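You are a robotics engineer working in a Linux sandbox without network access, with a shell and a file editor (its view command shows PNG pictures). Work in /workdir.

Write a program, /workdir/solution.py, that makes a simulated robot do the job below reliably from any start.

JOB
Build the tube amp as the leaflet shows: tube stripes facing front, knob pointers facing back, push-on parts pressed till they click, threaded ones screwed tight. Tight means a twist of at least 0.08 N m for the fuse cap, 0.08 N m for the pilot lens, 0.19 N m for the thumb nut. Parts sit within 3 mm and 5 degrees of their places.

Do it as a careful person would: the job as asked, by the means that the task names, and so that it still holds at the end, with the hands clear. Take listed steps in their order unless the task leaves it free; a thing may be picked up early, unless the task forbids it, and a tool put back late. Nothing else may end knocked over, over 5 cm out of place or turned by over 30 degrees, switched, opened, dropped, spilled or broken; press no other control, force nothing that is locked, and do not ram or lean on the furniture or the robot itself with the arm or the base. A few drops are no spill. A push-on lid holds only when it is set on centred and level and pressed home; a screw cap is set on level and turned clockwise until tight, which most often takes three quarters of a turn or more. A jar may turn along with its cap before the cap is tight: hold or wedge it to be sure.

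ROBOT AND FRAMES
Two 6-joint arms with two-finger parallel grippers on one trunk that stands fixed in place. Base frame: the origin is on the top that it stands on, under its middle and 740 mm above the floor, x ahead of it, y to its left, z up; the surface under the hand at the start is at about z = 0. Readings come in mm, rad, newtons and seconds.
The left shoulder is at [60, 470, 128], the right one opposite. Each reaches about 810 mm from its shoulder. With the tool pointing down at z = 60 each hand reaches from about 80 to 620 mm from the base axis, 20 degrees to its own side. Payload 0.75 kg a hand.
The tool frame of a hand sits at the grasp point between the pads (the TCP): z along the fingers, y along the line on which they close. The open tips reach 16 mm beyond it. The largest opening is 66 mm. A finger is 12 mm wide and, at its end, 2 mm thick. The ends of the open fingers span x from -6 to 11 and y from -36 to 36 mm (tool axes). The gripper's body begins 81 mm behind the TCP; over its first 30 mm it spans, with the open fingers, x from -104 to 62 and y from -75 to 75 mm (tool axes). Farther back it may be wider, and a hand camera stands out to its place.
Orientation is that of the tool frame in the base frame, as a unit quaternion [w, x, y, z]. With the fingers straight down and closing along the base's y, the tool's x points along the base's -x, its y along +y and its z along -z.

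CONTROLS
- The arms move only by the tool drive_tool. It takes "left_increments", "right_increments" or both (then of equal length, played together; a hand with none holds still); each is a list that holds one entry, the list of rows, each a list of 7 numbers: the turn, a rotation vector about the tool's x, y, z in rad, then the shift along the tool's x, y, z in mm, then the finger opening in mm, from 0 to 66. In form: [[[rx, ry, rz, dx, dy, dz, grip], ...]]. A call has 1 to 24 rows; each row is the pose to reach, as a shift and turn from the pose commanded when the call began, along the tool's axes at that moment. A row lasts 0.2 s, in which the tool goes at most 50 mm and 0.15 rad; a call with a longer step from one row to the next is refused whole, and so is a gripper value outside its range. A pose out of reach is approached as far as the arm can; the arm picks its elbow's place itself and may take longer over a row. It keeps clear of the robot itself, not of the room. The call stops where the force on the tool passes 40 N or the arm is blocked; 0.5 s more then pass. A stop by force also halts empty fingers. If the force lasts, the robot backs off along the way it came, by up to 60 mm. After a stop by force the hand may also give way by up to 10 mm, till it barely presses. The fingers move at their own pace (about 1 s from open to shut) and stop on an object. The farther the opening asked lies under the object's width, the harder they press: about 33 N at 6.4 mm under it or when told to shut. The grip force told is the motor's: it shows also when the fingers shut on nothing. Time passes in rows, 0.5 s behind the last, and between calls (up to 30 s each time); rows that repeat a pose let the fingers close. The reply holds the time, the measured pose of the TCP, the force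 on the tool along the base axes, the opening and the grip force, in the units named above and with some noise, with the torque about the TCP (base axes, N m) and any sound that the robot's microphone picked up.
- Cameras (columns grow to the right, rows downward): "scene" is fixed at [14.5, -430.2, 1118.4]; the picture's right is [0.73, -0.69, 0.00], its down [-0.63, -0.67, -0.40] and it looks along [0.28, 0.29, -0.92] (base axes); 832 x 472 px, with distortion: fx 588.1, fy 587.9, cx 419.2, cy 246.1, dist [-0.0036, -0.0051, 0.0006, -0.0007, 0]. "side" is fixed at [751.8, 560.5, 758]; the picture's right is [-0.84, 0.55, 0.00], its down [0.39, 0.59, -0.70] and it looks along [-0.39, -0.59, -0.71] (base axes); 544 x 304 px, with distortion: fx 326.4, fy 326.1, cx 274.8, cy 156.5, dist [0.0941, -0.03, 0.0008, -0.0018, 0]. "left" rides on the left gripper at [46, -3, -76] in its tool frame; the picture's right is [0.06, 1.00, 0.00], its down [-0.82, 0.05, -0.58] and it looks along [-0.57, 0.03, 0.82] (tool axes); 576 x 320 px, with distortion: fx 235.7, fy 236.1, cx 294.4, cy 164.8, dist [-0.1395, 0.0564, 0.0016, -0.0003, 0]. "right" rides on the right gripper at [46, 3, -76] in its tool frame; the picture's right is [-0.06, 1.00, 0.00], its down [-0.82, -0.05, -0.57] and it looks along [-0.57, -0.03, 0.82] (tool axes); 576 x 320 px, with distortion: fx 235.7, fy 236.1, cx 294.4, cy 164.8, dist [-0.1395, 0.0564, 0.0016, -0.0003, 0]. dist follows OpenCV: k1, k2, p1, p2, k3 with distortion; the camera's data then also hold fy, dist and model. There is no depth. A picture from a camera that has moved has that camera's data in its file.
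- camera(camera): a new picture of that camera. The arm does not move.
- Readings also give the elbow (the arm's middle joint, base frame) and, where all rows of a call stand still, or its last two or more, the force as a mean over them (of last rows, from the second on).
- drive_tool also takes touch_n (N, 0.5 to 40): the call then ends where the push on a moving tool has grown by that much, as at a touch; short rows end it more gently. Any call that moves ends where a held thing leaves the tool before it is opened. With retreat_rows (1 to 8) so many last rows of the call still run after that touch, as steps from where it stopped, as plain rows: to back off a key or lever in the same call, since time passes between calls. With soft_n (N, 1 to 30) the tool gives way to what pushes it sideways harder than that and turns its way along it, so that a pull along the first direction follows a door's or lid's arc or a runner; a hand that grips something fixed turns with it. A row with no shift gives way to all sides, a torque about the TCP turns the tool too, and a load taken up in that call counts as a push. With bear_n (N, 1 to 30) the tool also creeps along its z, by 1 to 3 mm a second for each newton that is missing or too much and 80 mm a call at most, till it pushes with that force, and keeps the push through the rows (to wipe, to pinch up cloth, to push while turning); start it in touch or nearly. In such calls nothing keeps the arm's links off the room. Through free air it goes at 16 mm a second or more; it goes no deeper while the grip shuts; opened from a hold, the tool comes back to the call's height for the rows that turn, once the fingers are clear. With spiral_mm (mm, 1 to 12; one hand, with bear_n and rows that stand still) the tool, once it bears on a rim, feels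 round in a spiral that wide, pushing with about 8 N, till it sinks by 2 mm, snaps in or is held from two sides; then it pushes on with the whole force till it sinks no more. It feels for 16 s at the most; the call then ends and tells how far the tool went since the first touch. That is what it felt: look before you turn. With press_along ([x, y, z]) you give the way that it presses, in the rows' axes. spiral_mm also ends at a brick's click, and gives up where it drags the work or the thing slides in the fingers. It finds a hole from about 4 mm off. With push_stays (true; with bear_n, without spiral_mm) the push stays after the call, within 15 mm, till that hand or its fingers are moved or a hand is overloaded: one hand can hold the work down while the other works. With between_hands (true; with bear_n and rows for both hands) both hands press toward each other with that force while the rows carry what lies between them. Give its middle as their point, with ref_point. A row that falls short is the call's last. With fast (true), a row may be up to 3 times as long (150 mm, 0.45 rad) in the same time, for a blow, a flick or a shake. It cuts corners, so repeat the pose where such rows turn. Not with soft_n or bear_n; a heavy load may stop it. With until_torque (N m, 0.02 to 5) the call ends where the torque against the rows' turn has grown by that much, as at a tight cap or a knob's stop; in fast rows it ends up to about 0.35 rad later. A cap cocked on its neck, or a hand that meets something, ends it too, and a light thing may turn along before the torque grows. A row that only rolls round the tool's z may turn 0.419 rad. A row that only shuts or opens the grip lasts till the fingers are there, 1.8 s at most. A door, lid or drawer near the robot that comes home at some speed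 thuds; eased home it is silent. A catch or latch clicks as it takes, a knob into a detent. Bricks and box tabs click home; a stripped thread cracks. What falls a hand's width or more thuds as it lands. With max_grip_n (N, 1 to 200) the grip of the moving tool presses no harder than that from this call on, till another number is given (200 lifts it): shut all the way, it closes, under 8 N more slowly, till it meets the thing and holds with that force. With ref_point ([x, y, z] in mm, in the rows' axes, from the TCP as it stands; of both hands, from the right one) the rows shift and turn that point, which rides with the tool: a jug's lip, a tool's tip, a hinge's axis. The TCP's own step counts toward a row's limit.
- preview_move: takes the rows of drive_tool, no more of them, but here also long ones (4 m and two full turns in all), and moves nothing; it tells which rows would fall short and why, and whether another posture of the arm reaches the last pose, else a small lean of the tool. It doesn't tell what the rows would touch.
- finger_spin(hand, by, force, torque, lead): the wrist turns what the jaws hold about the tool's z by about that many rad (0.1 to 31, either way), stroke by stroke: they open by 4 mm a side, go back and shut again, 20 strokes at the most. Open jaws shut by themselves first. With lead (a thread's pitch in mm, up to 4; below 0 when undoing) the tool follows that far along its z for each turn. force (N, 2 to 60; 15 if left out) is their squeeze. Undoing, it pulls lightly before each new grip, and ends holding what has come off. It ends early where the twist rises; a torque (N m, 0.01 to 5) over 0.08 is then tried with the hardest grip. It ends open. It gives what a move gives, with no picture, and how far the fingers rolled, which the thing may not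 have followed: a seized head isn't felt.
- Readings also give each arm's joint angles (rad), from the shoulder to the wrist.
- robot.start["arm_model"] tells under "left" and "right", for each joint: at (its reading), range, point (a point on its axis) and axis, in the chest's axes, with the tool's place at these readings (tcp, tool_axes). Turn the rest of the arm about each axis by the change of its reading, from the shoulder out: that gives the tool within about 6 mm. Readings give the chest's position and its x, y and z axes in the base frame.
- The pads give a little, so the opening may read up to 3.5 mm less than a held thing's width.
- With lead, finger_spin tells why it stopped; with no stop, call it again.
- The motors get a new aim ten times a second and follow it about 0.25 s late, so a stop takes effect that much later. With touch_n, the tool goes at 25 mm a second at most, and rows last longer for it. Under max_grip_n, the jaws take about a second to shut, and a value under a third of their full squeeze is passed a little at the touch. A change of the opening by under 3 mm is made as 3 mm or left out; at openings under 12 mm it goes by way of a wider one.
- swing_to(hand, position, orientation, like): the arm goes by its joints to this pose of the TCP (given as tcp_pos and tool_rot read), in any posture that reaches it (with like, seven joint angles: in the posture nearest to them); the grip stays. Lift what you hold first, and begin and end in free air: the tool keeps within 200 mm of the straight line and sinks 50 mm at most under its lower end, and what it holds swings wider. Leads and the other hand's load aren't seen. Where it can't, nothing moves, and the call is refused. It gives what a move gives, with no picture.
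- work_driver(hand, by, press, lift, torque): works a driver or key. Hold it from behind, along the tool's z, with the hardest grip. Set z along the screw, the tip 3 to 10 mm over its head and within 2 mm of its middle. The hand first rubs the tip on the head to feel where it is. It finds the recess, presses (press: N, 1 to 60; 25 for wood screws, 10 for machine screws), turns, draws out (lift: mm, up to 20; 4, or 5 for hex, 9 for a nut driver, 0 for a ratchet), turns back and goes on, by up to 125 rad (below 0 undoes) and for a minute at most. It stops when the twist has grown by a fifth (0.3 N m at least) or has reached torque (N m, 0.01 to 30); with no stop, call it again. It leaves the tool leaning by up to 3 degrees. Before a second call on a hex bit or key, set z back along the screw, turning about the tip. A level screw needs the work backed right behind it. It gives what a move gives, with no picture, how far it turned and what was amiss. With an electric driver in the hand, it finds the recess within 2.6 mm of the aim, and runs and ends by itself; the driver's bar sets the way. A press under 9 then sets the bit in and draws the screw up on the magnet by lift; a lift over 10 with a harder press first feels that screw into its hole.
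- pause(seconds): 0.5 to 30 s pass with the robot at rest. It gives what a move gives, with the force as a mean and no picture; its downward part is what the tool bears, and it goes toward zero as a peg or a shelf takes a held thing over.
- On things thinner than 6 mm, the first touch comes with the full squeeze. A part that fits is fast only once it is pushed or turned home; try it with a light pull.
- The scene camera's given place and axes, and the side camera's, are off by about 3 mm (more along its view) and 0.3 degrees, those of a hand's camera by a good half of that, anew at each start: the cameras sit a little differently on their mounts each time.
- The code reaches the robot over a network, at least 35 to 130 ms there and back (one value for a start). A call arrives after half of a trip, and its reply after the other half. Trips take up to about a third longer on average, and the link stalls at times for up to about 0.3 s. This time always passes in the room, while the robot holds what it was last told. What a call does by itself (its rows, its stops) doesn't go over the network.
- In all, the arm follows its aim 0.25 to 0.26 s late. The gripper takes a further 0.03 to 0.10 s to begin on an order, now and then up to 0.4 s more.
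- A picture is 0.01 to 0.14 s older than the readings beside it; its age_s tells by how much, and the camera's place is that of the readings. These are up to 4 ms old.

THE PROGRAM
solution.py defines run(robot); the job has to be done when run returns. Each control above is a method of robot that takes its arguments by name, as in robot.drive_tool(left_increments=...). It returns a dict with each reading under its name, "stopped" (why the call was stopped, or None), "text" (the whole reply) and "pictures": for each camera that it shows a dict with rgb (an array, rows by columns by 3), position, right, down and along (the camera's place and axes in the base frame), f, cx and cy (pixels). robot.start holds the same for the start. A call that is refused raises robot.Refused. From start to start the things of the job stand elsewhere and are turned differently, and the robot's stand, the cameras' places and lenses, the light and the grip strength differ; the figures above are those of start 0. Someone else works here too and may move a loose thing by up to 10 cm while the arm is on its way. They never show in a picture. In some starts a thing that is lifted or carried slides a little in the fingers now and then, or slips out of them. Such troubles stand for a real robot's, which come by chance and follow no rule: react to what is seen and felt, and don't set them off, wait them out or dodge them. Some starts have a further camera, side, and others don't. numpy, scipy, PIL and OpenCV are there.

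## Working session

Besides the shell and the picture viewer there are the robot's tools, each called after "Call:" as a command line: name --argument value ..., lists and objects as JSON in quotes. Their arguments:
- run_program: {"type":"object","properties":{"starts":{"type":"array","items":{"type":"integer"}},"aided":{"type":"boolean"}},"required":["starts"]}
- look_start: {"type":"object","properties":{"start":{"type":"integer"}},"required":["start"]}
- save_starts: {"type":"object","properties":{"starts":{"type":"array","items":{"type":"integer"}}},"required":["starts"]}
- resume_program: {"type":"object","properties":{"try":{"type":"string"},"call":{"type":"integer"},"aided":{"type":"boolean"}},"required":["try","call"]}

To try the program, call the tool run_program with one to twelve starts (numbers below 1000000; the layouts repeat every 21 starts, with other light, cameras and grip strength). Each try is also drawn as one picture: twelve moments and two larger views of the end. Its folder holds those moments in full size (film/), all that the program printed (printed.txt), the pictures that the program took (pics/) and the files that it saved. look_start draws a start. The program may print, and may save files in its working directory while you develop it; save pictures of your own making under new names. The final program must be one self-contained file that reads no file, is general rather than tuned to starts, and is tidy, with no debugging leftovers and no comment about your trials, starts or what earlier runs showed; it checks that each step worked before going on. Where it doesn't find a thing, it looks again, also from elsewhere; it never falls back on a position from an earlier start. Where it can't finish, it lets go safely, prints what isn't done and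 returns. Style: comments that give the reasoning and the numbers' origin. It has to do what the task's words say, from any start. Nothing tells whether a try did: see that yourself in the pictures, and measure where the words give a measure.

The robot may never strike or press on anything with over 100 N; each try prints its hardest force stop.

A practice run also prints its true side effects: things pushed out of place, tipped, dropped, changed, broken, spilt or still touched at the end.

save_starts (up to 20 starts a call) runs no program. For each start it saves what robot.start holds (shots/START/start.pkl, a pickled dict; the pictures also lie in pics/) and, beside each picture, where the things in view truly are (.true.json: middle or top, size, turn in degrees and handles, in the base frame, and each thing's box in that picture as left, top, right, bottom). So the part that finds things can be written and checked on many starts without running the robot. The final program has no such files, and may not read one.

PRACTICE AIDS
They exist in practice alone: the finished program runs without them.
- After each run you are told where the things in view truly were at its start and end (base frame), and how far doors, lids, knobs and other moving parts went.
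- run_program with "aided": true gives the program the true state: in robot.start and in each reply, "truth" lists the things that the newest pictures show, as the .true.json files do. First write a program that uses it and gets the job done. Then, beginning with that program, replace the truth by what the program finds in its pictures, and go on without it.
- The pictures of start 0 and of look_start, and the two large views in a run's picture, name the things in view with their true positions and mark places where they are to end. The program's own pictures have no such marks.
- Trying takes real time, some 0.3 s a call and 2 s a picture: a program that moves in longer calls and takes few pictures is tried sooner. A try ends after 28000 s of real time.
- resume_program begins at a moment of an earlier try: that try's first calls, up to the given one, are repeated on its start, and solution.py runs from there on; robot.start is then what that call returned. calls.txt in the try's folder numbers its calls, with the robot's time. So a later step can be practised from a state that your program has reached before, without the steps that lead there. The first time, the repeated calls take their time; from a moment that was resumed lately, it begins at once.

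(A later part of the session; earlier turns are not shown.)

```bash
cd /workdir && ls && ls runs && cat build.py && cat src/a_geometry.py src/b_body.py
```

```text
ba.py
body.py
build.py
cam0.py
chassis_p.pkl
core.py
dv.py
em.py
kin0.py
lib0.py
pics
poses.pkl
runs
sheet.py
shots
solution.py
src
start0
t1.py
t2.py
tt.py
v
003_start2
004_start2
005_start2
006_start15
007_start15
008_start4
009_start2
import sys,glob,re
def core():
    return ''.join(open(f).read() for f in sorted(glob.glob('/workdir/src/*.py')))
if __name__=='__main__':
    s=core()
    open('/workdir/core.py','w').write(s)
    for extra in sys.argv[1:]: s+='\n'+open(extra).read()
    open('/workdir/solution.py','w').write(s.rstrip()+'\n')
    compile(s,'solution.py','exec'); print(len(s.splitlines()),'lines')
"""Builds the tube amp of the leaflet with two arms.

Units are mm, rad, N and s. A pose is a 4 x 4 matrix; "world" is the base frame as the cameras see it.
"""
import itertools
from dataclasses import dataclass, field

import cv2
import numpy as np
from scipy.spatial.transform import Rotation

# ------------------------------------------------------------------------------------------------
# Geometry
# ------------------------------------------------------------------------------------------------

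X, Y, Z = np.eye(3)
rad = np.radians
norm = np.linalg.norm
inv = np.linalg.inv


class Trouble(Exception):
    """A step did not work; its caller may try it again in another way."""


def unit(v):
    return v / np.maximum(norm(v, axis=-1, keepdims=True), 1e-12)


def angle_between(a, b):
    return np.arccos(np.clip((unit(a) * unit(b)).sum(-1), -1, 1))


def wrap(angle):
    return (angle + np.pi) % (2 * np.pi) - np.pi


def pose(position=(0, 0, 0), rotation=np.eye(3)):
    """One pose, or a stack of them."""
    position = np.asarray(position, float)
    out = np.zeros(np.broadcast_shapes(position.shape[:-1], rotation.shape[:-2]) + (4, 4))
    out[..., :3, :3], out[..., :3, 3], out[..., 3, 3] = rotation, position, 1
    return out


def shift(x=0.0, y=0.0, z=0.0):
    return pose(np.stack(np.broadcast_arrays(x, y, z), -1))


def rotation(vector):
    vector = np.asarray(vector, float)
    return Rotation.from_rotvec(vector.reshape(-1, 3)).as_matrix().reshape(vector.shape[:-1] + (3, 3))


def rotation_vector(matrix):
    return Rotation.from_matrix(matrix.reshape(-1, 3, 3)).as_rotvec().reshape(matrix.shape[:-2] + (3,))


def turn(axis, angle):
    return pose(rotation=rotation(np.multiply.outer(angle, axis)))


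def apply(frame, points):
    return np.asarray(points, float) @ np.swapaxes(frame[..., :3, :3], -1, -2) + frame[..., None, :3, 3]


def place_of(frame):
    return frame[..., :3, 3]


def axis_of(frame):
    return frame[..., :3, 2]


def yaw_of(frame):
    return np.arctan2(frame[..., 1, 0], frame[..., 0, 0])


def nudged(frame, twist):
    """The frame turned about its own origin and shifted, by (turn, shift) along the outer axes."""
    twist = np.asarray(twist, float)
    return pose(place_of(frame) + twist[..., 3:], rotation(twist[..., :3]) @ frame[..., :3, :3])


def twist_between(start, end):
    """The (turn, shift) for which nudged(start, ...) is end."""
    turned = rotation_vector(end[..., :3, :3] @ np.swapaxes(start[..., :3, :3], -1, -2))
    return np.concatenate([turned, place_of(end) - place_of(start)], -1)


def aligned(frame, direction):
    """The frame with its z turned onto the direction by the shortest way."""
    about = np.cross(axis_of(frame), direction)
    return nudged(frame, np.r_[unit(about) * angle_between(axis_of(frame), direction), 0, 0, 0])


def skew(v):
    return np.array([[0, -v[2], v[1]], [v[2], 0, -v[0]], [-v[1], v[0], 0]])


def carried(offset):
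    """Maps a twist at one point of a rigid body to the twist at a point that far from it."""
    out = np.eye(6)
    out[3:, :3] = -skew(offset)
    return out


def spread(degrees, mm):
    """A twist's covariance from the standard deviations of its turn and shift."""
    return np.diag(np.r_[rad(np.broadcast_to(degrees, 3)), np.broadcast_to(mm, 3)] ** 2)


@dataclass(eq=False)
class Solid:
    """A box, or a cylinder along its z, centred on its frame."""
    frame: np.ndarray
    half: np.ndarray
    round: bool = False

    def moved(self, frame):
        return Solid(frame @ self.frame, self.half, self.round)

    def local(self, points):
        return (points - place_of(self.frame)) @ self.frame[:3, :3]

    def distance(self, points):
        """Signed distance of the points from the surface."""
        p = np.abs(self.local(points))
        if self.round:
            over = np.stack([np.hypot(p[..., 0], p[..., 1]), p[..., 2]], -1) - self.half[1:]
        else:
            over = p - self.half
        return norm(np.maximum(over, 0), axis=-1) + np.minimum(over.max(-1), 0)

    def hides(self, points, eye, grow=0.0):
        """Whether the line of sight from the eye passes through the solid before it reaches each point."""
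        start, half = self.local(eye), self.half + grow
        ray = self.local(points) - start + 1e-9
        ends = np.stack([(-half - start) / ray, (half - start) / ray])
        enter, leave = ends.min(0).max(-1), ends.max(0).min(-1)
        if self.round:
            a, b = (ray[..., :2] ** 2).sum(-1), ray[..., :2] @ start[:2]
            root = np.sqrt(np.maximum(b * b - a * (start[:2] @ start[:2] - half[0] ** 2), 0))
            enter, leave = np.maximum(enter, (-b - root) / a), np.minimum(leave, (-b + root) / a)
        return (enter < leave) & (leave > 0) & ((1 - enter) * norm(ray, axis=-1) > 1.5 + 3 * max(grow, 0))


def box(xs, ys, zs):
    spans = np.array([xs, ys, zs], float)
    return Solid(pose(spans.mean(1)), np.abs(spans[:, 1] - spans[:, 0]) / 2)


def cylinder(x, y, zs, radius):
    return Solid(shift(x, y, np.mean(zs)), np.array([radius, radius, abs(zs[1] - zs[0]) / 2]), True)


def clearance(solids, centres, radii):
    """The least gap between the solids and each set of spheres (centres: ... x n x 3)."""
    flat = centres.reshape(-1, 3)
    low, high = flat.min(0) - np.max(radii) - 25, flat.max(0) + np.max(radii) + 25
    gap = np.full(centres.shape[:-2], 25.0)  # larger gaps all count the same
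    for solid in solids:
        reach = np.abs(solid.frame[:3, :3]) @ solid.half
        if np.all(place_of(solid.frame) + reach > low) and np.all(place_of(solid.frame) - reach < high):
            gap = np.minimum(gap, (solid.distance(centres) - radii).min(-1))
    return gap


# ------------------------------------------------------------------------------------------------
# The arms' and hands' shape
# ------------------------------------------------------------------------------------------------

# Link lengths as in robot.start["arm_model"], taken at zero angles: the upper arm has a crank.
UPPER_ARM, CRANK, FOREARM, WRIST_TO_TCP = np.hypot(59.55, 300), np.arctan2(59.55, 300), 300.0, 199.8
JOINT_AXES = (Z, Y, Y, Z, Y, Z)
JOINT_LINKS = ((0, 0, 0), (0, 0, 0), (59.55, 0, 300), (0, 0, 200), (0, 0, 100), (0, 0, WRIST_TO_TCP))
# Inside the true ranges by about 0.12 rad, and away from the stretched elbow and the straight wrist.
JOINT_LOW = np.array([-2.0, -1.2, 0.45, -2.9, 0.22, -2.92])
JOINT_HIGH = np.array([2.0, 1.10, 2.9, 2.9, 2.08, 2.92])
HAND_DOWN = turn(Y, np.pi)
FULL_OPENING = 66.0
TIP = 16.0  # the finger tips reach this far beyond the TCP

# A finger's sections from tip to root, measured in pictures of one hand taken by the other:
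# z, x from, x to, and the inner and outer face counted from the tip's inner face.
FINGER = np.array([[16, -4, 8, 0, 2], [0, -8, 13, 1, 8], [-14, -12, 17, 2.5, 14], [-34, -20, 22, 4, 22],
                   [-55, -29, 32, 6, 27], [-78, -24, 26, 6, 27]], float)


def joint_frames(shoulder, joints):
    """The frame after each joint; the last one is the tool's."""
    frames, frame = [], pose(shoulder)
    for i, (axis, link) in enumerate(zip(JOINT_AXES, JOINT_LINKS)):
        frame = frame @ pose(link) @ turn(axis, joints[..., i])
        frames.append(frame)
    return frames


def jacobian(shoulder, joints):
    """The tool's twist for a small turn of each joint."""
    frames = joint_frames(shoulder, joints)
    axes = np.array([frame[:3, :3] @ axis for frame, axis in zip(frames, JOINT_AXES)])
    levers = place_of(frames[-1]) - np.array([place_of(frame) for frame in frames])
    return np.hstack([axes, np.cross(axes, levers)]).T


def solve_joints(shoulder, tool):
    """Joint angles for the tool's poses with the elbow up and the wrist bent down; nan where out of reach."""
    x, y, z = np.moveaxis(place_of(tool) - WRIST_TO_TCP * axis_of(tool) - shoulder, -1, 0)
    out, far = np.hypot(x, y), np.sqrt(x * x + y * y + z * z)
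    with np.errstate(invalid="ignore"):
        lift = np.arctan2(out, z) - CRANK - np.arccos((UPPER_ARM ** 2 + far ** 2 - FOREARM ** 2) / (2 * UPPER_ARM * far))
        elbow = np.pi + CRANK - np.arccos((UPPER_ARM ** 2 + FOREARM ** 2 - far ** 2) / (2 * UPPER_ARM * FOREARM))
    waist = np.arctan2(y, x)
    m = turn(Y, -np.nan_to_num(lift + elbow)) @ turn(Z, -waist) @ tool
    return np.stack([waist, lift, elbow, np.arctan2(m[..., 1, 2], m[..., 0, 2]),
                     np.arccos(np.clip(m[..., 2, 2], -1, 1)), np.arctan2(m[..., 2, 1], -m[..., 2, 0])], -1)


def joint_slack(joints):
    """How far the tightest joint is inside its working range; below zero if it is outside."""
    return np.nan_to_num(np.minimum(joints - JOINT_LOW, JOINT_HIGH - joints).min(-1), nan=-1.0)


def finger_spheres():
    """One finger, filled with spheres: rows of x, y from the inner face, z and radius."""
    rows = []
    for z in (15, 12, 8, 3, -3, -11, -21, -33, -47, -64):
        x0, x1, inner, outer = (np.interp(z, FINGER[::-1, 0], FINGER[::-1, i]) for i in range(1, 5))
        radius = (outer - inner) / 2
        count = int(np.clip(np.ceil((x1 - x0) / (2 * radius)), 3, 4))
        rows += [(x, inner + radius, z, radius) for x in np.linspace(x0 + radius, x1 - radius, count)]
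    return np.array(rows)


FINGER_SPHERES = finger_spheres()
# Rail, hand camera, camera bracket opposite it and wrist, within the task's bounds of the gripper's body.
BODY_SPHERES = np.array([(x, y, -95, 19) for x in (-22, 11) for y in np.linspace(-60, 60, 7)]
                        + [(32, 0, -86, 12), (49, 0, -85, 15), (-50, 0, -116, 18), (-66, 0, -116, 20)]
                        + [(x, y, z, 17) for x, z in ((-88, -102), (-80, -124)) for y in (-9, 9)]
                        + [(0, 0, z, 37) for z in (-125, -150, -175, -200)], float)


def hand_spheres(opening):
    """The hand as spheres in tool axes: rows of x, y, z and radius."""
    finger = FINGER_SPHERES + [0, opening / 2, 0, 0]
    return np.vstack([finger, finger * [1, -1, 1, 1], BODY_SPHERES])


def arm_spheres(shoulder, joints):
    """Centres and radii of spheres that cover the forearm and the upper arm."""
    frames = joint_frames(shoulder, joints)
    root, elbow, wrist = (place_of(frames[i])[..., None, :] for i in (1, 2, 4))
    along = np.linspace(0, 1, 8)[:, None]
    return np.concatenate([root + along * (elbow - root), elbow + along * (wrist - elbow)], -2), np.full(16, 42.0)
```

```bash
cd /workdir && cat src/c_view.py src/d_chassis.py && cat lib0.py dv.py sheet.py tt.py
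```

```text
# ------------------------------------------------------------------------------------------------
# Pictures, and fitting the edges of a model to them
# ------------------------------------------------------------------------------------------------

def ring(x, y, z, radius, polarity=0, count=28):
    """Edge points of a level circle. An edge point is a row of position, tangent and polarity:
    +1 where the picture gets lighter outward, -1 where darker, 0 where that depends on the light."""
    a = np.linspace(0, 2 * np.pi, count, endpoint=False)
    c, s, zero = np.cos(a), np.sin(a), np.zeros(count)
    return np.c_[x + radius * c, y + radius * s, z + zero, -s, c, zero, polarity + zero]


def line(start, end, polarity=0, count=25):
    """Edge points of a straight line; "outward" is to its right, seen from above."""
    tangent = unit(np.subtract(end, start, dtype=float))
    return np.c_[np.linspace(start, end, count), np.tile(tangent, (count, 1)), np.full(count, polarity)]


def moved_edges(frame, edges):
    return np.c_[apply(frame, edges[:, :3]), edges[:, 3:6] @ frame[:3, :3].T, edges[:, 6]]


def camera_pose(picture):
    axes = np.array([picture["right"], picture["down"], picture["along"]], float).T
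    return pose(picture["position"], rotation(rotation_vector(axes)))


class View:
    """A picture with its lens and the camera's pose in the world."""

    def __init__(self, picture):
        self.frame = camera_pose(picture)
        self.rgb = np.asarray(picture["rgb"], np.float32)
        self.height, self.width = self.rgb.shape[:2]
        self.focal = np.array([picture["f"], picture.get("fy", picture["f"])], float)
        self.centre = np.array([picture["cx"], picture["cy"]], float)
        self.dist = np.array(picture.get("dist", np.zeros(5)), float)
        self.blocked = np.zeros(self.rgb.shape[:2], bool)
        # In logarithms an edge is as strong in the shade as in the light; the 25 keeps the grain of black down.
        self.log = cv2.GaussianBlur(np.log(self.rgb + 25), (0, 0), 0.7)
        self.grey = self.log.mean(2)

    @property
    def eye(self):
        return place_of(self.frame)

    def pixels(self, local):
        """Pixels of points given in the camera's axes; far outside the picture if they can't be seen."""
        depth = np.maximum(local[..., 2], 1e-3)
        x, y = local[..., 0] / depth, local[..., 1] / depth
        k1, k2, p1, p2, k3 = self.dist
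        r2 = np.minimum(x * x + y * y, 4.0)  # the lens polynomial holds only within the picture
        gain = 1 + r2 * (k1 + r2 * (k2 + r2 * k3))
        bent = np.stack([x * gain + 2 * p1 * x * y + p2 * (r2 + 2 * x * x),
                         y * gain + 2 * p2 * x * y + p1 * (r2 + 2 * y * y)], -1)
        return np.clip(bent * self.focal + self.centre, -5000, 5000)

    def project(self, points, frame=None):
        frame = self.frame if frame is None else frame
        return self.pixels((points - frame[..., None, :3, 3]) @ frame[..., :3, :3])

    def lookup(self, image, uv):
        """The image's values at the nearest pixels."""
        return image[np.clip(np.rint(uv[..., 1]), 0, self.height - 1).astype(int),
                     np.clip(np.rint(uv[..., 0]), 0, self.width - 1).astype(int)]

    def shows(self, uv):
        """Whether these pixels are in the picture and not covered by the hand's own fingers."""
        inside = (uv > 2).all(-1) & (uv[..., 0] < self.width - 3) & (uv[..., 1] < self.height - 3)
        return inside & ~self.lookup(self.blocked, uv)

    def sees(self, points, solids=(), grow=0.0):
        seen = self.shows(self.project(points))
        for solid in solids:
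            seen[seen] = ~solid.hides(points[seen], self.eye, grow)
        return seen

    def block_fingers(self, tool_in_camera, opening):
        """Masks the fingers, with three pixels to spare for the camera's mounting error."""
        mask = np.zeros(self.blocked.shape, np.uint8)
        for side in (-1, 1):
            rings = np.array([[(x, side * (opening / 2 + y), z) for x in (x0, x1) for y in (inner, outer)]
                              for z, x0, x1, inner, outer in FINGER])
            steps = np.linspace(rings[:-1], rings[1:], 5, axis=1).reshape(-1, 4, 3)
            for corners in np.concatenate([steps[:-1], steps[1:]], 1):
                local = apply(tool_in_camera, corners)
                if local[:, 2].min() > 5:
                    cv2.fillConvexPoly(mask, cv2.convexHull(np.rint(self.pixels(local)).astype(np.int32)), 1)
        self.blocked = cv2.dilate(mask, np.ones((7, 7), np.uint8)) > 0

    def normals(self, edges, frame=None):
        """Pixels of the edge points and the picture's directions across the edges."""
        uv = self.project(edges[..., :3], frame)
        along = unit(self.project(edges[..., :3] + 0.2 * edges[..., 3:6], frame) - uv)
        return uv, np.stack([-along[..., 1], along[..., 0]], -1)

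    def slopes(self, blur):
        """The direction of the strongest change of colour at each pixel, at full length only for clear edges."""
        smooth = cv2.GaussianBlur(self.log, (0, 0), blur)
        both = np.stack([cv2.Sobel(smooth, -1, 1, 0), cv2.Sobel(smooth, -1, 0, 1)], -1) / 8
        channel = (both ** 2).sum(-1).argmax(-1)
        best = np.take_along_axis(both, channel[..., None, None], 2)[:, :, 0]
        best /= norm(best, axis=-1, keepdims=True) + 0.02
        best[self.blocked] = best[[0, -1]] = best[:, [0, -1]] = 0
        return best

    def agreement(self, slopes, uv, across, polarity):
        """About 1 for an edge point on a picture's edge of its direction, about 0 anywhere else."""
        slope = self.lookup(slopes, uv)
        crossing = (slope * across).sum(-1)
        return np.where(polarity == 0, 2 * np.abs(crossing) - 1.27 * norm(slope, axis=-1), crossing * polarity)

    def find_edges(self, edges, reach):
        """Seeks each edge point across its edge, preferring near ones. Gives which were found, where, and the normals."""
        uv, across = self.normals(edges)
        steps = np.arange(-reach - 1, reach + 1.01, 0.5)
        grid = (uv[:, None] + steps[:, None] * across[:, None]).astype(np.float32)
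        profile = cv2.remap(self.log, grid[..., 0], grid[..., 1], cv2.INTER_CUBIC, borderMode=cv2.BORDER_REPLICATE)
        change = profile[:, 2:] - profile[:, :-2]
        strength = norm(change, axis=2) * (change.sum(2) * edges[:, 6:7] >= 0)
        before, here, after, steps = strength[:, :-2], strength[:, 1:-1], strength[:, 2:], steps[2:-2]
        score = np.where((here > before) & (here >= after), np.minimum(here, 0.25), 0) * np.exp(-0.85 * (steps / reach) ** 2)
        best = np.arange(len(edges)), score.argmax(1)
        fraction = 0.25 * (before[best] - after[best]) / np.minimum(before[best] - 2 * here[best] + after[best], -1e-6)
        found = score[best] > 0.035
        return found, (uv + (steps[best[1]] + fraction)[:, None] * across)[found], across[found]

    def find_dots(self, points, reach):
        """Seeks small dark dots. Gives which were found, and where."""
        darkness = cv2.GaussianBlur(self.grey, (0, 0), 2.2) - cv2.GaussianBlur(self.grey, (0, 0), 0.6)
        steps = np.arange(-reach, reach + 0.01, 0.25)
        offsets = np.stack(np.meshgrid(steps, steps), -1).reshape(-1, 2)
        grid = (self.project(points)[:, None] + offsets).astype(np.float32)
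        values = cv2.remap(darkness, grid[..., 0], grid[..., 1], cv2.INTER_CUBIC)
        best = values.argmax(1)
        found = (np.abs(offsets[best]).max(1) < reach) & (values.max(1) > 0.025)
        return found, grid[np.arange(len(points)), best][found]


def robust_step(residuals, size, prior_offset, prior_weight, scale, noise=1.0):
    """One Gauss-Newton step for `size` unknowns with a prior, in which far-off residuals count little.
    residuals(step) gives pixels for a stack of steps. Returns the step and the information in the residuals."""
    table = residuals(np.vstack([np.zeros(size), 1e-4 * np.eye(size)]))
    slope = (table[0] - table[1:]).T / 1e-4
    weight = 1 / (1 + (table[0] / scale) ** 2) / noise ** 2
    information = slope.T @ (slope * weight[:, None])
    return np.linalg.solve(information + prior_weight,
                           slope.T @ (weight * table[0]) - prior_weight @ prior_offset), information


# ------------------------------------------------------------------------------------------------
# The chassis, which is the yardstick for all cameras
# ------------------------------------------------------------------------------------------------

# Its frame lies on the table under the middle octal socket; x runs to the right and y to the back.
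# The sizes come from a bundle adjustment of hand-camera pictures, scaled to the 368 mm overall length.
PLATE = 50.0
FUSE_AT, LENS_AT = (-155.0, -82.2), (157.2, -82.2)
KNOBS_AT = [(x, -72.1) for x in (34.0, 73.0, 112.0)]
SMALL_AT = [(x, -60.1) for x in (-104.0, -58.0, -12.0)]
CLAMPS_AT = [(x, 73.9) for x in (-29.0, 29.0)]
OCTALS_AT = [(x, 0.0) for x in (-58.0, 0.0, 58.0)]
POSTS_AT = [(x, 0.0) for x in (-103.0, 103.0)]
FUSE_TOP, LENS_TOP, SHAFT_TOP = PLATE + 23.2, PLATE + 9.4, PLATE + 17.0
SMALL_TOP, CLAMP_TOP, OCTAL_TOP = PLATE + 7.9, PLATE + 12.1, PLATE + 14.3
POST_TOP, STUD_TOP = 158.0, 180.0

CHASSIS_EDGES = np.vstack(
    [ring(*at, OCTAL_TOP, 17.9, 0, 40) for at in OCTALS_AT]
    + [ring(*at, SMALL_TOP, 12.05, -1) for at in SMALL_AT] + [ring(*at, SMALL_TOP, 6.25, 1, 20) for at in SMALL_AT]
    + [ring(*at, CLAMP_TOP, 15.7, 1, 36) for at in CLAMPS_AT]
    + [ring(*FUSE_AT, FUSE_TOP, 8.85, 0, 20), ring(*LENS_AT, LENS_TOP, 10, 0, 20), ring(*LENS_AT, LENS_TOP, 7.4, 0, 20),
       line((-179.3, 105, PLATE - 3), (-179.3, -105, PLATE - 3), -1), line((179.3, -105, PLATE - 3), (179.3, 105, PLATE - 3), -1),
       line((170, 109.1, PLATE - 3), (-170, 109.1, PLATE - 3), -1, 40), line((-170, -110, PLATE - 3), (170, -110, PLATE - 3), -1, 40)])
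# Printed dots round the knob shafts, and the octal sockets' pin holes but for the two beside the keyway.
CHASSIS_DOTS = np.array(
    [(x + 16.2 * np.sin(a), y + 16.2 * np.cos(a), PLATE) for x, y in KNOBS_AT for a in rad(np.arange(-135, 136, 27))]
    + [(x + 9 * np.cos(a), y + 9 * np.sin(a), OCTAL_TOP) for x, y in OCTALS_AT for a in rad(np.arange(-22.5, 203, 45))])
CHASSIS_BODY = box((-184, 184), (-110, 110), (0, PLATE))
CHASSIS_FITTINGS = (
    [box((side * 92, side * 172), (65, 99), (PLATE, 116)) for side in (-1, 1)]
    + [box((side * 102, side * 162), (50, 112), (PLATE, 108)) for side in (-1, 1)]
    + [cylinder(*at, (PLATE, POST_TOP), 7) for at in POSTS_AT] + [cylinder(*at, (POST_TOP, STUD_TOP), 3) for at in POSTS_AT]
    + [cylinder(*at, (PLATE, OCTAL_TOP), 18) for at in OCTALS_AT] + [cylinder(*at, (PLATE, SMALL_TOP), 12) for at in SMALL_AT]
    + [cylinder(*at, (PLATE, CLAMP_TOP), 18) for at in CLAMPS_AT] + [cylinder(*at, (PLATE, SHAFT_TOP), 3) for at in KNOBS_AT]
    + [cylinder(*FUSE_AT, (PLATE, FUSE_TOP), 9), cylinder(*LENS_AT, (PLATE, LENS_TOP), 10)])


def find_chassis(view):
    """Searches the whole table in a fixed camera's picture. Gives the chassis's frame and how well it fits."""
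    edges = CHASSIS_EDGES[::3]

    def best_of(xs, ys, yaws, slopes):
        x, y = (grid.ravel() for grid in np.meshgrid(xs, ys))
        results = []
        for yaw in yaws:
            turned = moved_edges(turn(Z, yaw), edges)
            uv, across = view.normals(turned, shift(-x, -y) @ view.frame)
            score = view.agreement(slopes, uv, across, edges[:, 6]).mean(-1)
            results.append((score.max(), x[score.argmax()], y[score.argmax()], yaw))
        return sorted(results, reverse=True)

    # The orange sockets lie in a row through the origin, so only orange spots are tried for it.
    coarse, fine, near = view.slopes(2.0), view.slopes(1.0), np.arange(-8, 8.1, 2)
    rough = best_of(np.arange(160, 500, 8), np.arange(-220, 130, 8), rad(np.arange(0, 360, 4)), coarse)
    score, x, y, yaw = max(best_of(x + near, y + near, yaw + rad(np.arange(-3, 3.1)), fine)[0] for _, x, y, yaw in rough[:6])
    return shift(x, y) @ turn(Z, yaw), score


def track(view, edges, dots, covariance, solids):
    """Moves the view's camera till the fixed edges and dots meet the picture's, from a prior of that covariance.
    Gives the information that the picture holds on the camera's twist, or None if it does not fit."""
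    prior, weight = view.frame, inv(covariance)
    edges = edges[view.sees(edges[:, :3], solids)]
    dots = dots[view.sees(dots, solids) & (norm(dots - view.eye, axis=1) < 1.25 * view.focal[0])]  # farther ones are under 2 px
    if len(edges) < 40:
        return None

    # The less is known, the more poses are drawn from the prior; each is also slid across the picture.
    draws = np.random.default_rng(0).multivariate_normal(np.zeros(6), covariance, 300)
    blur = np.median(np.std(view.project(edges[:, :3], nudged(prior, draws[:30])), axis=0).max(-1))
    guesses = nudged(prior, np.vstack([np.zeros(6), draws[:int(np.clip(blur ** 2, 0, 300))]]))
    reach = int(np.clip(2 * blur, 4, 12)) // 2 * 2
    slides = np.mgrid[-reach:reach + 1:2, -reach:reach + 1:2].reshape(2, -1).T
    slopes, some, starts = view.slopes(1.3), edges[::1 + len(edges) // 200], []
    for guess, uv, across in zip(guesses, *view.normals(some, guesses)):
        score = view.agreement(slopes, uv + slides[:, None], across, some[:, 6]).mean(-1)
        starts.append((score.max(), guess, uv + slides[score.argmax()]))

    results = []
    for _, view.frame, wanted in sorted(starts, key=lambda start: -start[0])[:5]:
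        step, _ = robust_step(lambda d: (wanted - view.project(some[:, :3], nudged(view.frame, d))).reshape(len(d), -1),
                              6, np.zeros(6), weight, 1e3)
        view.frame = nudged(view.frame, step)
        for reach in (5, 4, 3, 2, 2):
            on_edge, edge_uv, across = view.find_edges(edges, reach)
            on_dot, dot_uv = view.find_dots(dots, min(reach, 3)) if len(dots) else ([], np.zeros((0, 2)))

            def residuals(d):
                frames = nudged(view.frame, d)
                return np.hstack([((edge_uv - view.project(edges[on_edge, :3], frames)) * across).sum(-1),
                                  1.5 * (dot_uv - view.project(dots[on_dot], frames)).reshape(len(d), -1)])
            for _ in range(3):
                step, information = robust_step(residuals, 6, twist_between(prior, view.frame), weight, 0.3 * reach)
                view.frame = nudged(view.frame, step)
        results.append(((np.abs(residuals(np.zeros((1, 6)))) < 0.7).sum(), view.frame, information))
    hits, view.frame, information = max(results, key=lambda result: result[0])
    view.fit = hits / (len(edges) + 2 * len(dots)), hits
    if hits < 40 or view.fit[0] < 0.5:  # right fits hit 60 to 90 percent of the points, wrong ones under 40
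        view.frame = prior
        return None
    return information

import numpy as np, pickle, time, os
from scipy.spatial.transform import Rotation as Rot
def q2R(q): return Rot.from_quat([q[1],q[2],q[3],q[0]]).as_matrix()
def R2q(R):
    q=Rot.from_matrix(R).as_quat(); return [float(q[3]),float(q[0]),float(q[1]),float(q[2])]
DOWN=np.diag([-1.,1,-1])
def Rz(d): return Rot.from_euler('z',d,degrees=True).as_matrix()
def Ry(d): return Rot.from_euler('y',d,degrees=True).as_matrix()
def Rx(d): return Rot.from_euler('x',d,degrees=True).as_matrix()
def ori(yaw=0,pitch=0): return Rz(yaw)@Ry(pitch)@DOWN   # pitch>0: fingers point back toward robot (camera looks straighter down)
class X:
    def __init__(s,robot):
        s.r=robot; s.verb=False; s.last=robot.start; s.grip={'left':66.,'right':66.}; s.log=[]
    def pose(s,h): return np.array(s.last[h+'_tcp_pos']),q2R(s.last[h+'_tool_rot'])
    def go(s,h,p,R,grip=None,step=40,**kw):
        if grip is not None: s.grip[h]=grip
        p0,R0=s.pose(h)
        d=R0.T@(np.array(p,float)-p0); w=Rot.from_matrix(R0.T@R).as_rotvec()
        n=int(max(1,np.ceil(np.linalg.norm(d)/step),np.ceil(np.linalg.norm(w)/0.14)))
        if n>24:
            f=24/n; d=d*f; w=w*f; more=True; n=24
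        else: more=False
        rows=[[*map(float,w*(i+1)/n),*map(float,d*(i+1)/n),float(s.grip[h])] for i in range(n)]
        t=time.time()
        s.last=s.r.drive_tool(**{h+'_increments':[rows]},**kw)
        p1,R1=s.pose(h)
        if s.verb: print('go',h,np.round(p),'->',p1,'rot err',np.degrees(Rot.from_matrix(R1@R.T).as_rotvec()).round(1),'F',s.last[h+'_ft_force'],s.last['stopped'],list(s.last.get('pictures',{})),round(time.time()-t,2))
        if more and not s.last['stopped']: s.go(h,p,R)
    def to(s,h,p,R,grip=None,n=3,tol=1.0):
        s.go(h,p,R,grip)
        for i in range(n):
            if np.linalg.norm(s.pose(h)[0]-p)<tol or s.last['stopped']: break
            s.go(h,p,R)
    def rel(s,h,d,rows=1,grip=None,hold=0,**kw):
        if grip is not None: s.grip[h]=grip
        d=s.pose(h)[1].T@np.array(d,float)
        s.last=s.r.drive_tool(**{h+'_increments':[[[0,0,0,*map(float,d*min(1,(i+1)/rows)),s.grip[h]] for i in range(rows+hold)]]},**kw)
        return s.last
    def pic(s,c,tag=''):
        t=time.time()
        r=s.r.camera(camera=c)
        s.log.append((tag,c,{k:v for k,v in r.items()},{k:v for k,v in s.last.items() if k!='pictures'}))
        if 0: print('pic',len(s.log)-1,c,tag,round(time.time()-t,2))
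        return r
    def save(s): pickle.dump(s.log,open('log.pkl','wb'))
SH={'left':np.array([60,470,128.]),'right':np.array([60,-470,128.])}
LU=np.hypot(59.55,300);AU=np.arctan2(59.55,300)
def ik(h,p,R):
    W=np.array(p,float)-199.8*R[:,2]-SH[h]
    a=np.arctan2(W[1],W[0]);r=np.hypot(W[0],W[1]);d=np.hypot(r,W[2])
    c=(LU**2+d*d-300**2)/(2*LU*d)
    if abs(c)>1:return None
    q2=np.arctan2(r,W[2])-np.arccos(c)-AU
    q4=np.pi-np.arccos((LU**2+300**2-d*d)/(2*LU*300))+AU
    M=(Rot.from_euler('ZY',[a,q2+q4]).as_matrix()).T@R
    e=Rot.from_matrix(M).as_euler('ZYZ')
    s=-1 if h=='left' else 1
    return np.array([s*a,q2,0,q4,s*e[0],e[1],s*e[2]])
CAM={'right':(np.array([46,3,-76.]),np.array([[-0.059,0.998,0.001],[-0.817,-0.048,-0.574],[-0.573,-0.035,0.819]]).T),
     'left':(np.array([46,-3,-76.]),np.array([[0.059,0.998,0.0],[-0.817,0.048,-0.574],[-0.573,0.035,0.819]]).T)}
def aim(h,target,dist,R,up=0):
    """TCP position such that the camera looks at target from dist (up: image px/f upward offset)"""
    c,Rc=CAM[h]; v=Rc@np.array([0,-up,1]); v/=np.linalg.norm(v)
    return np.array(target,float)-R@(v*dist)-R@c
# offline drawing helpers
from core import *
import pickle,time,glob
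from sheet import sheet
np.set_printoptions(precision=2,suppress=True,linewidth=170)
def canvas(v,k=2,g=.7): return cv2.resize((255*(v.rgb[...,::-1]/255)**g).astype(np.uint8),None,fx=k,fy=k,interpolation=cv2.INTER_CUBIC)
def mark(im,v,P,c=(0,255,0),k=2,r=1):
    for u in v.project(np.atleast_2d(P)[:,:3]):
        if r: cv2.circle(im,tuple(((u+.5)*k-.5).round().astype(int)),r,c,-1)
        else:
            x,y=((u+.5)*k-.5).round().astype(int)
            if 0<=y<im.shape[0] and 0<=x<im.shape[1]: im[y,x]=c
def wire(s):
    h=s.half
    if s.round: P=np.vstack([ring(0,0,z,h[0],0,40)[:,:3] for z in(-h[2],h[2])])
    else:
        P=[]
        for a in range(3):
            for sg in itertools.product((-1,1),repeat=2):
                t=np.linspace(-1,1,int(h[a]/1.5)+2);P.append(np.insert(np.tile(sg,(len(t),1)).astype(float),a,t,1)*h)
        P=np.vstack(P)
    return apply(s.frame,P)
def crop(im,v,P,half,k=2):
    u=(v.project(np.atleast_2d(P))[0]*k).astype(int);h=int(half*k)
    return np.pad(im,((h,h),(h,h),(0,0)))[max(u[1],0):max(u[1],0)+2*h,max(u[0],0):max(u[0],0)+2*h]
def readpose(l,h):
    q=l[h+'_tool_rot'];return pose(l[h+'_tcp_pos'],Rotation.from_quat([*q[1:],q[0]]).as_matrix())
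import cv2,numpy as np
def sheet(ims,cols,fn,scale=1,labels=None):
    ims=[cv2.resize(i,None,fx=scale,fy=scale,interpolation=cv2.INTER_CUBIC if scale>1 else cv2.INTER_AREA) for i in ims]
    h=max(i.shape[0] for i in ims);w=max(i.shape[1] for i in ims)
    rows=(len(ims)+cols-1)//cols
    out=np.zeros((rows*h,cols*w,3),np.uint8)
    for k,i in enumerate(ims):
        i=np.ascontiguousarray(i)
        if labels is not None: cv2.putText(i,str(labels[k]),(4,16),0,0.55,(0,0,0),3);cv2.putText(i,str(labels[k]),(4,16),0,0.55,(0,255,255),1)
        out[k//cols*h:k//cols*h+i.shape[0],k%cols*w:k%cols*w+i.shape[1]]=i
    cv2.imwrite(fn,out)
import json,glob,sys
def truth(i):
    seen={}
    for c in ('scene','left','right','side'):
        try: t=json.load(open(f'shots/{i}/pics/000_{c}.true.json'))
        except: continue
        for x in t['things']: seen[(x['name'],tuple(x['centre']))]=x
    return list(seen.values())
if __name__=='__main__':
  for i in list(range(24))+[25]:
    T=truth(i)
    ab={'tube shield':'S','filter capacitor':'C','power tube':'P','rectifier tube':'R','small tube':'t','amp knob':'k'}
    s=f'{i}: '
    for n in ('filter capacitor','tube shield','power tube','rectifier tube'):
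        for x in T:
            if x['name']==n: s+=f"{ab[n]}({x['centre'][0]:.0f},{x['centre'][1]:.0f},{x['centre'][2]:.0f} y{x['yaw']:.0f}{' L' if x['tilt']>20 else ''}) "
    oth=set(x['name'] for x in T)-set(ab)-{'amp chassis','tube guard'}
    print(s,oth or '', 'side' if glob.glob(f'shots/{i}/pics/000_side.png') else '')
```

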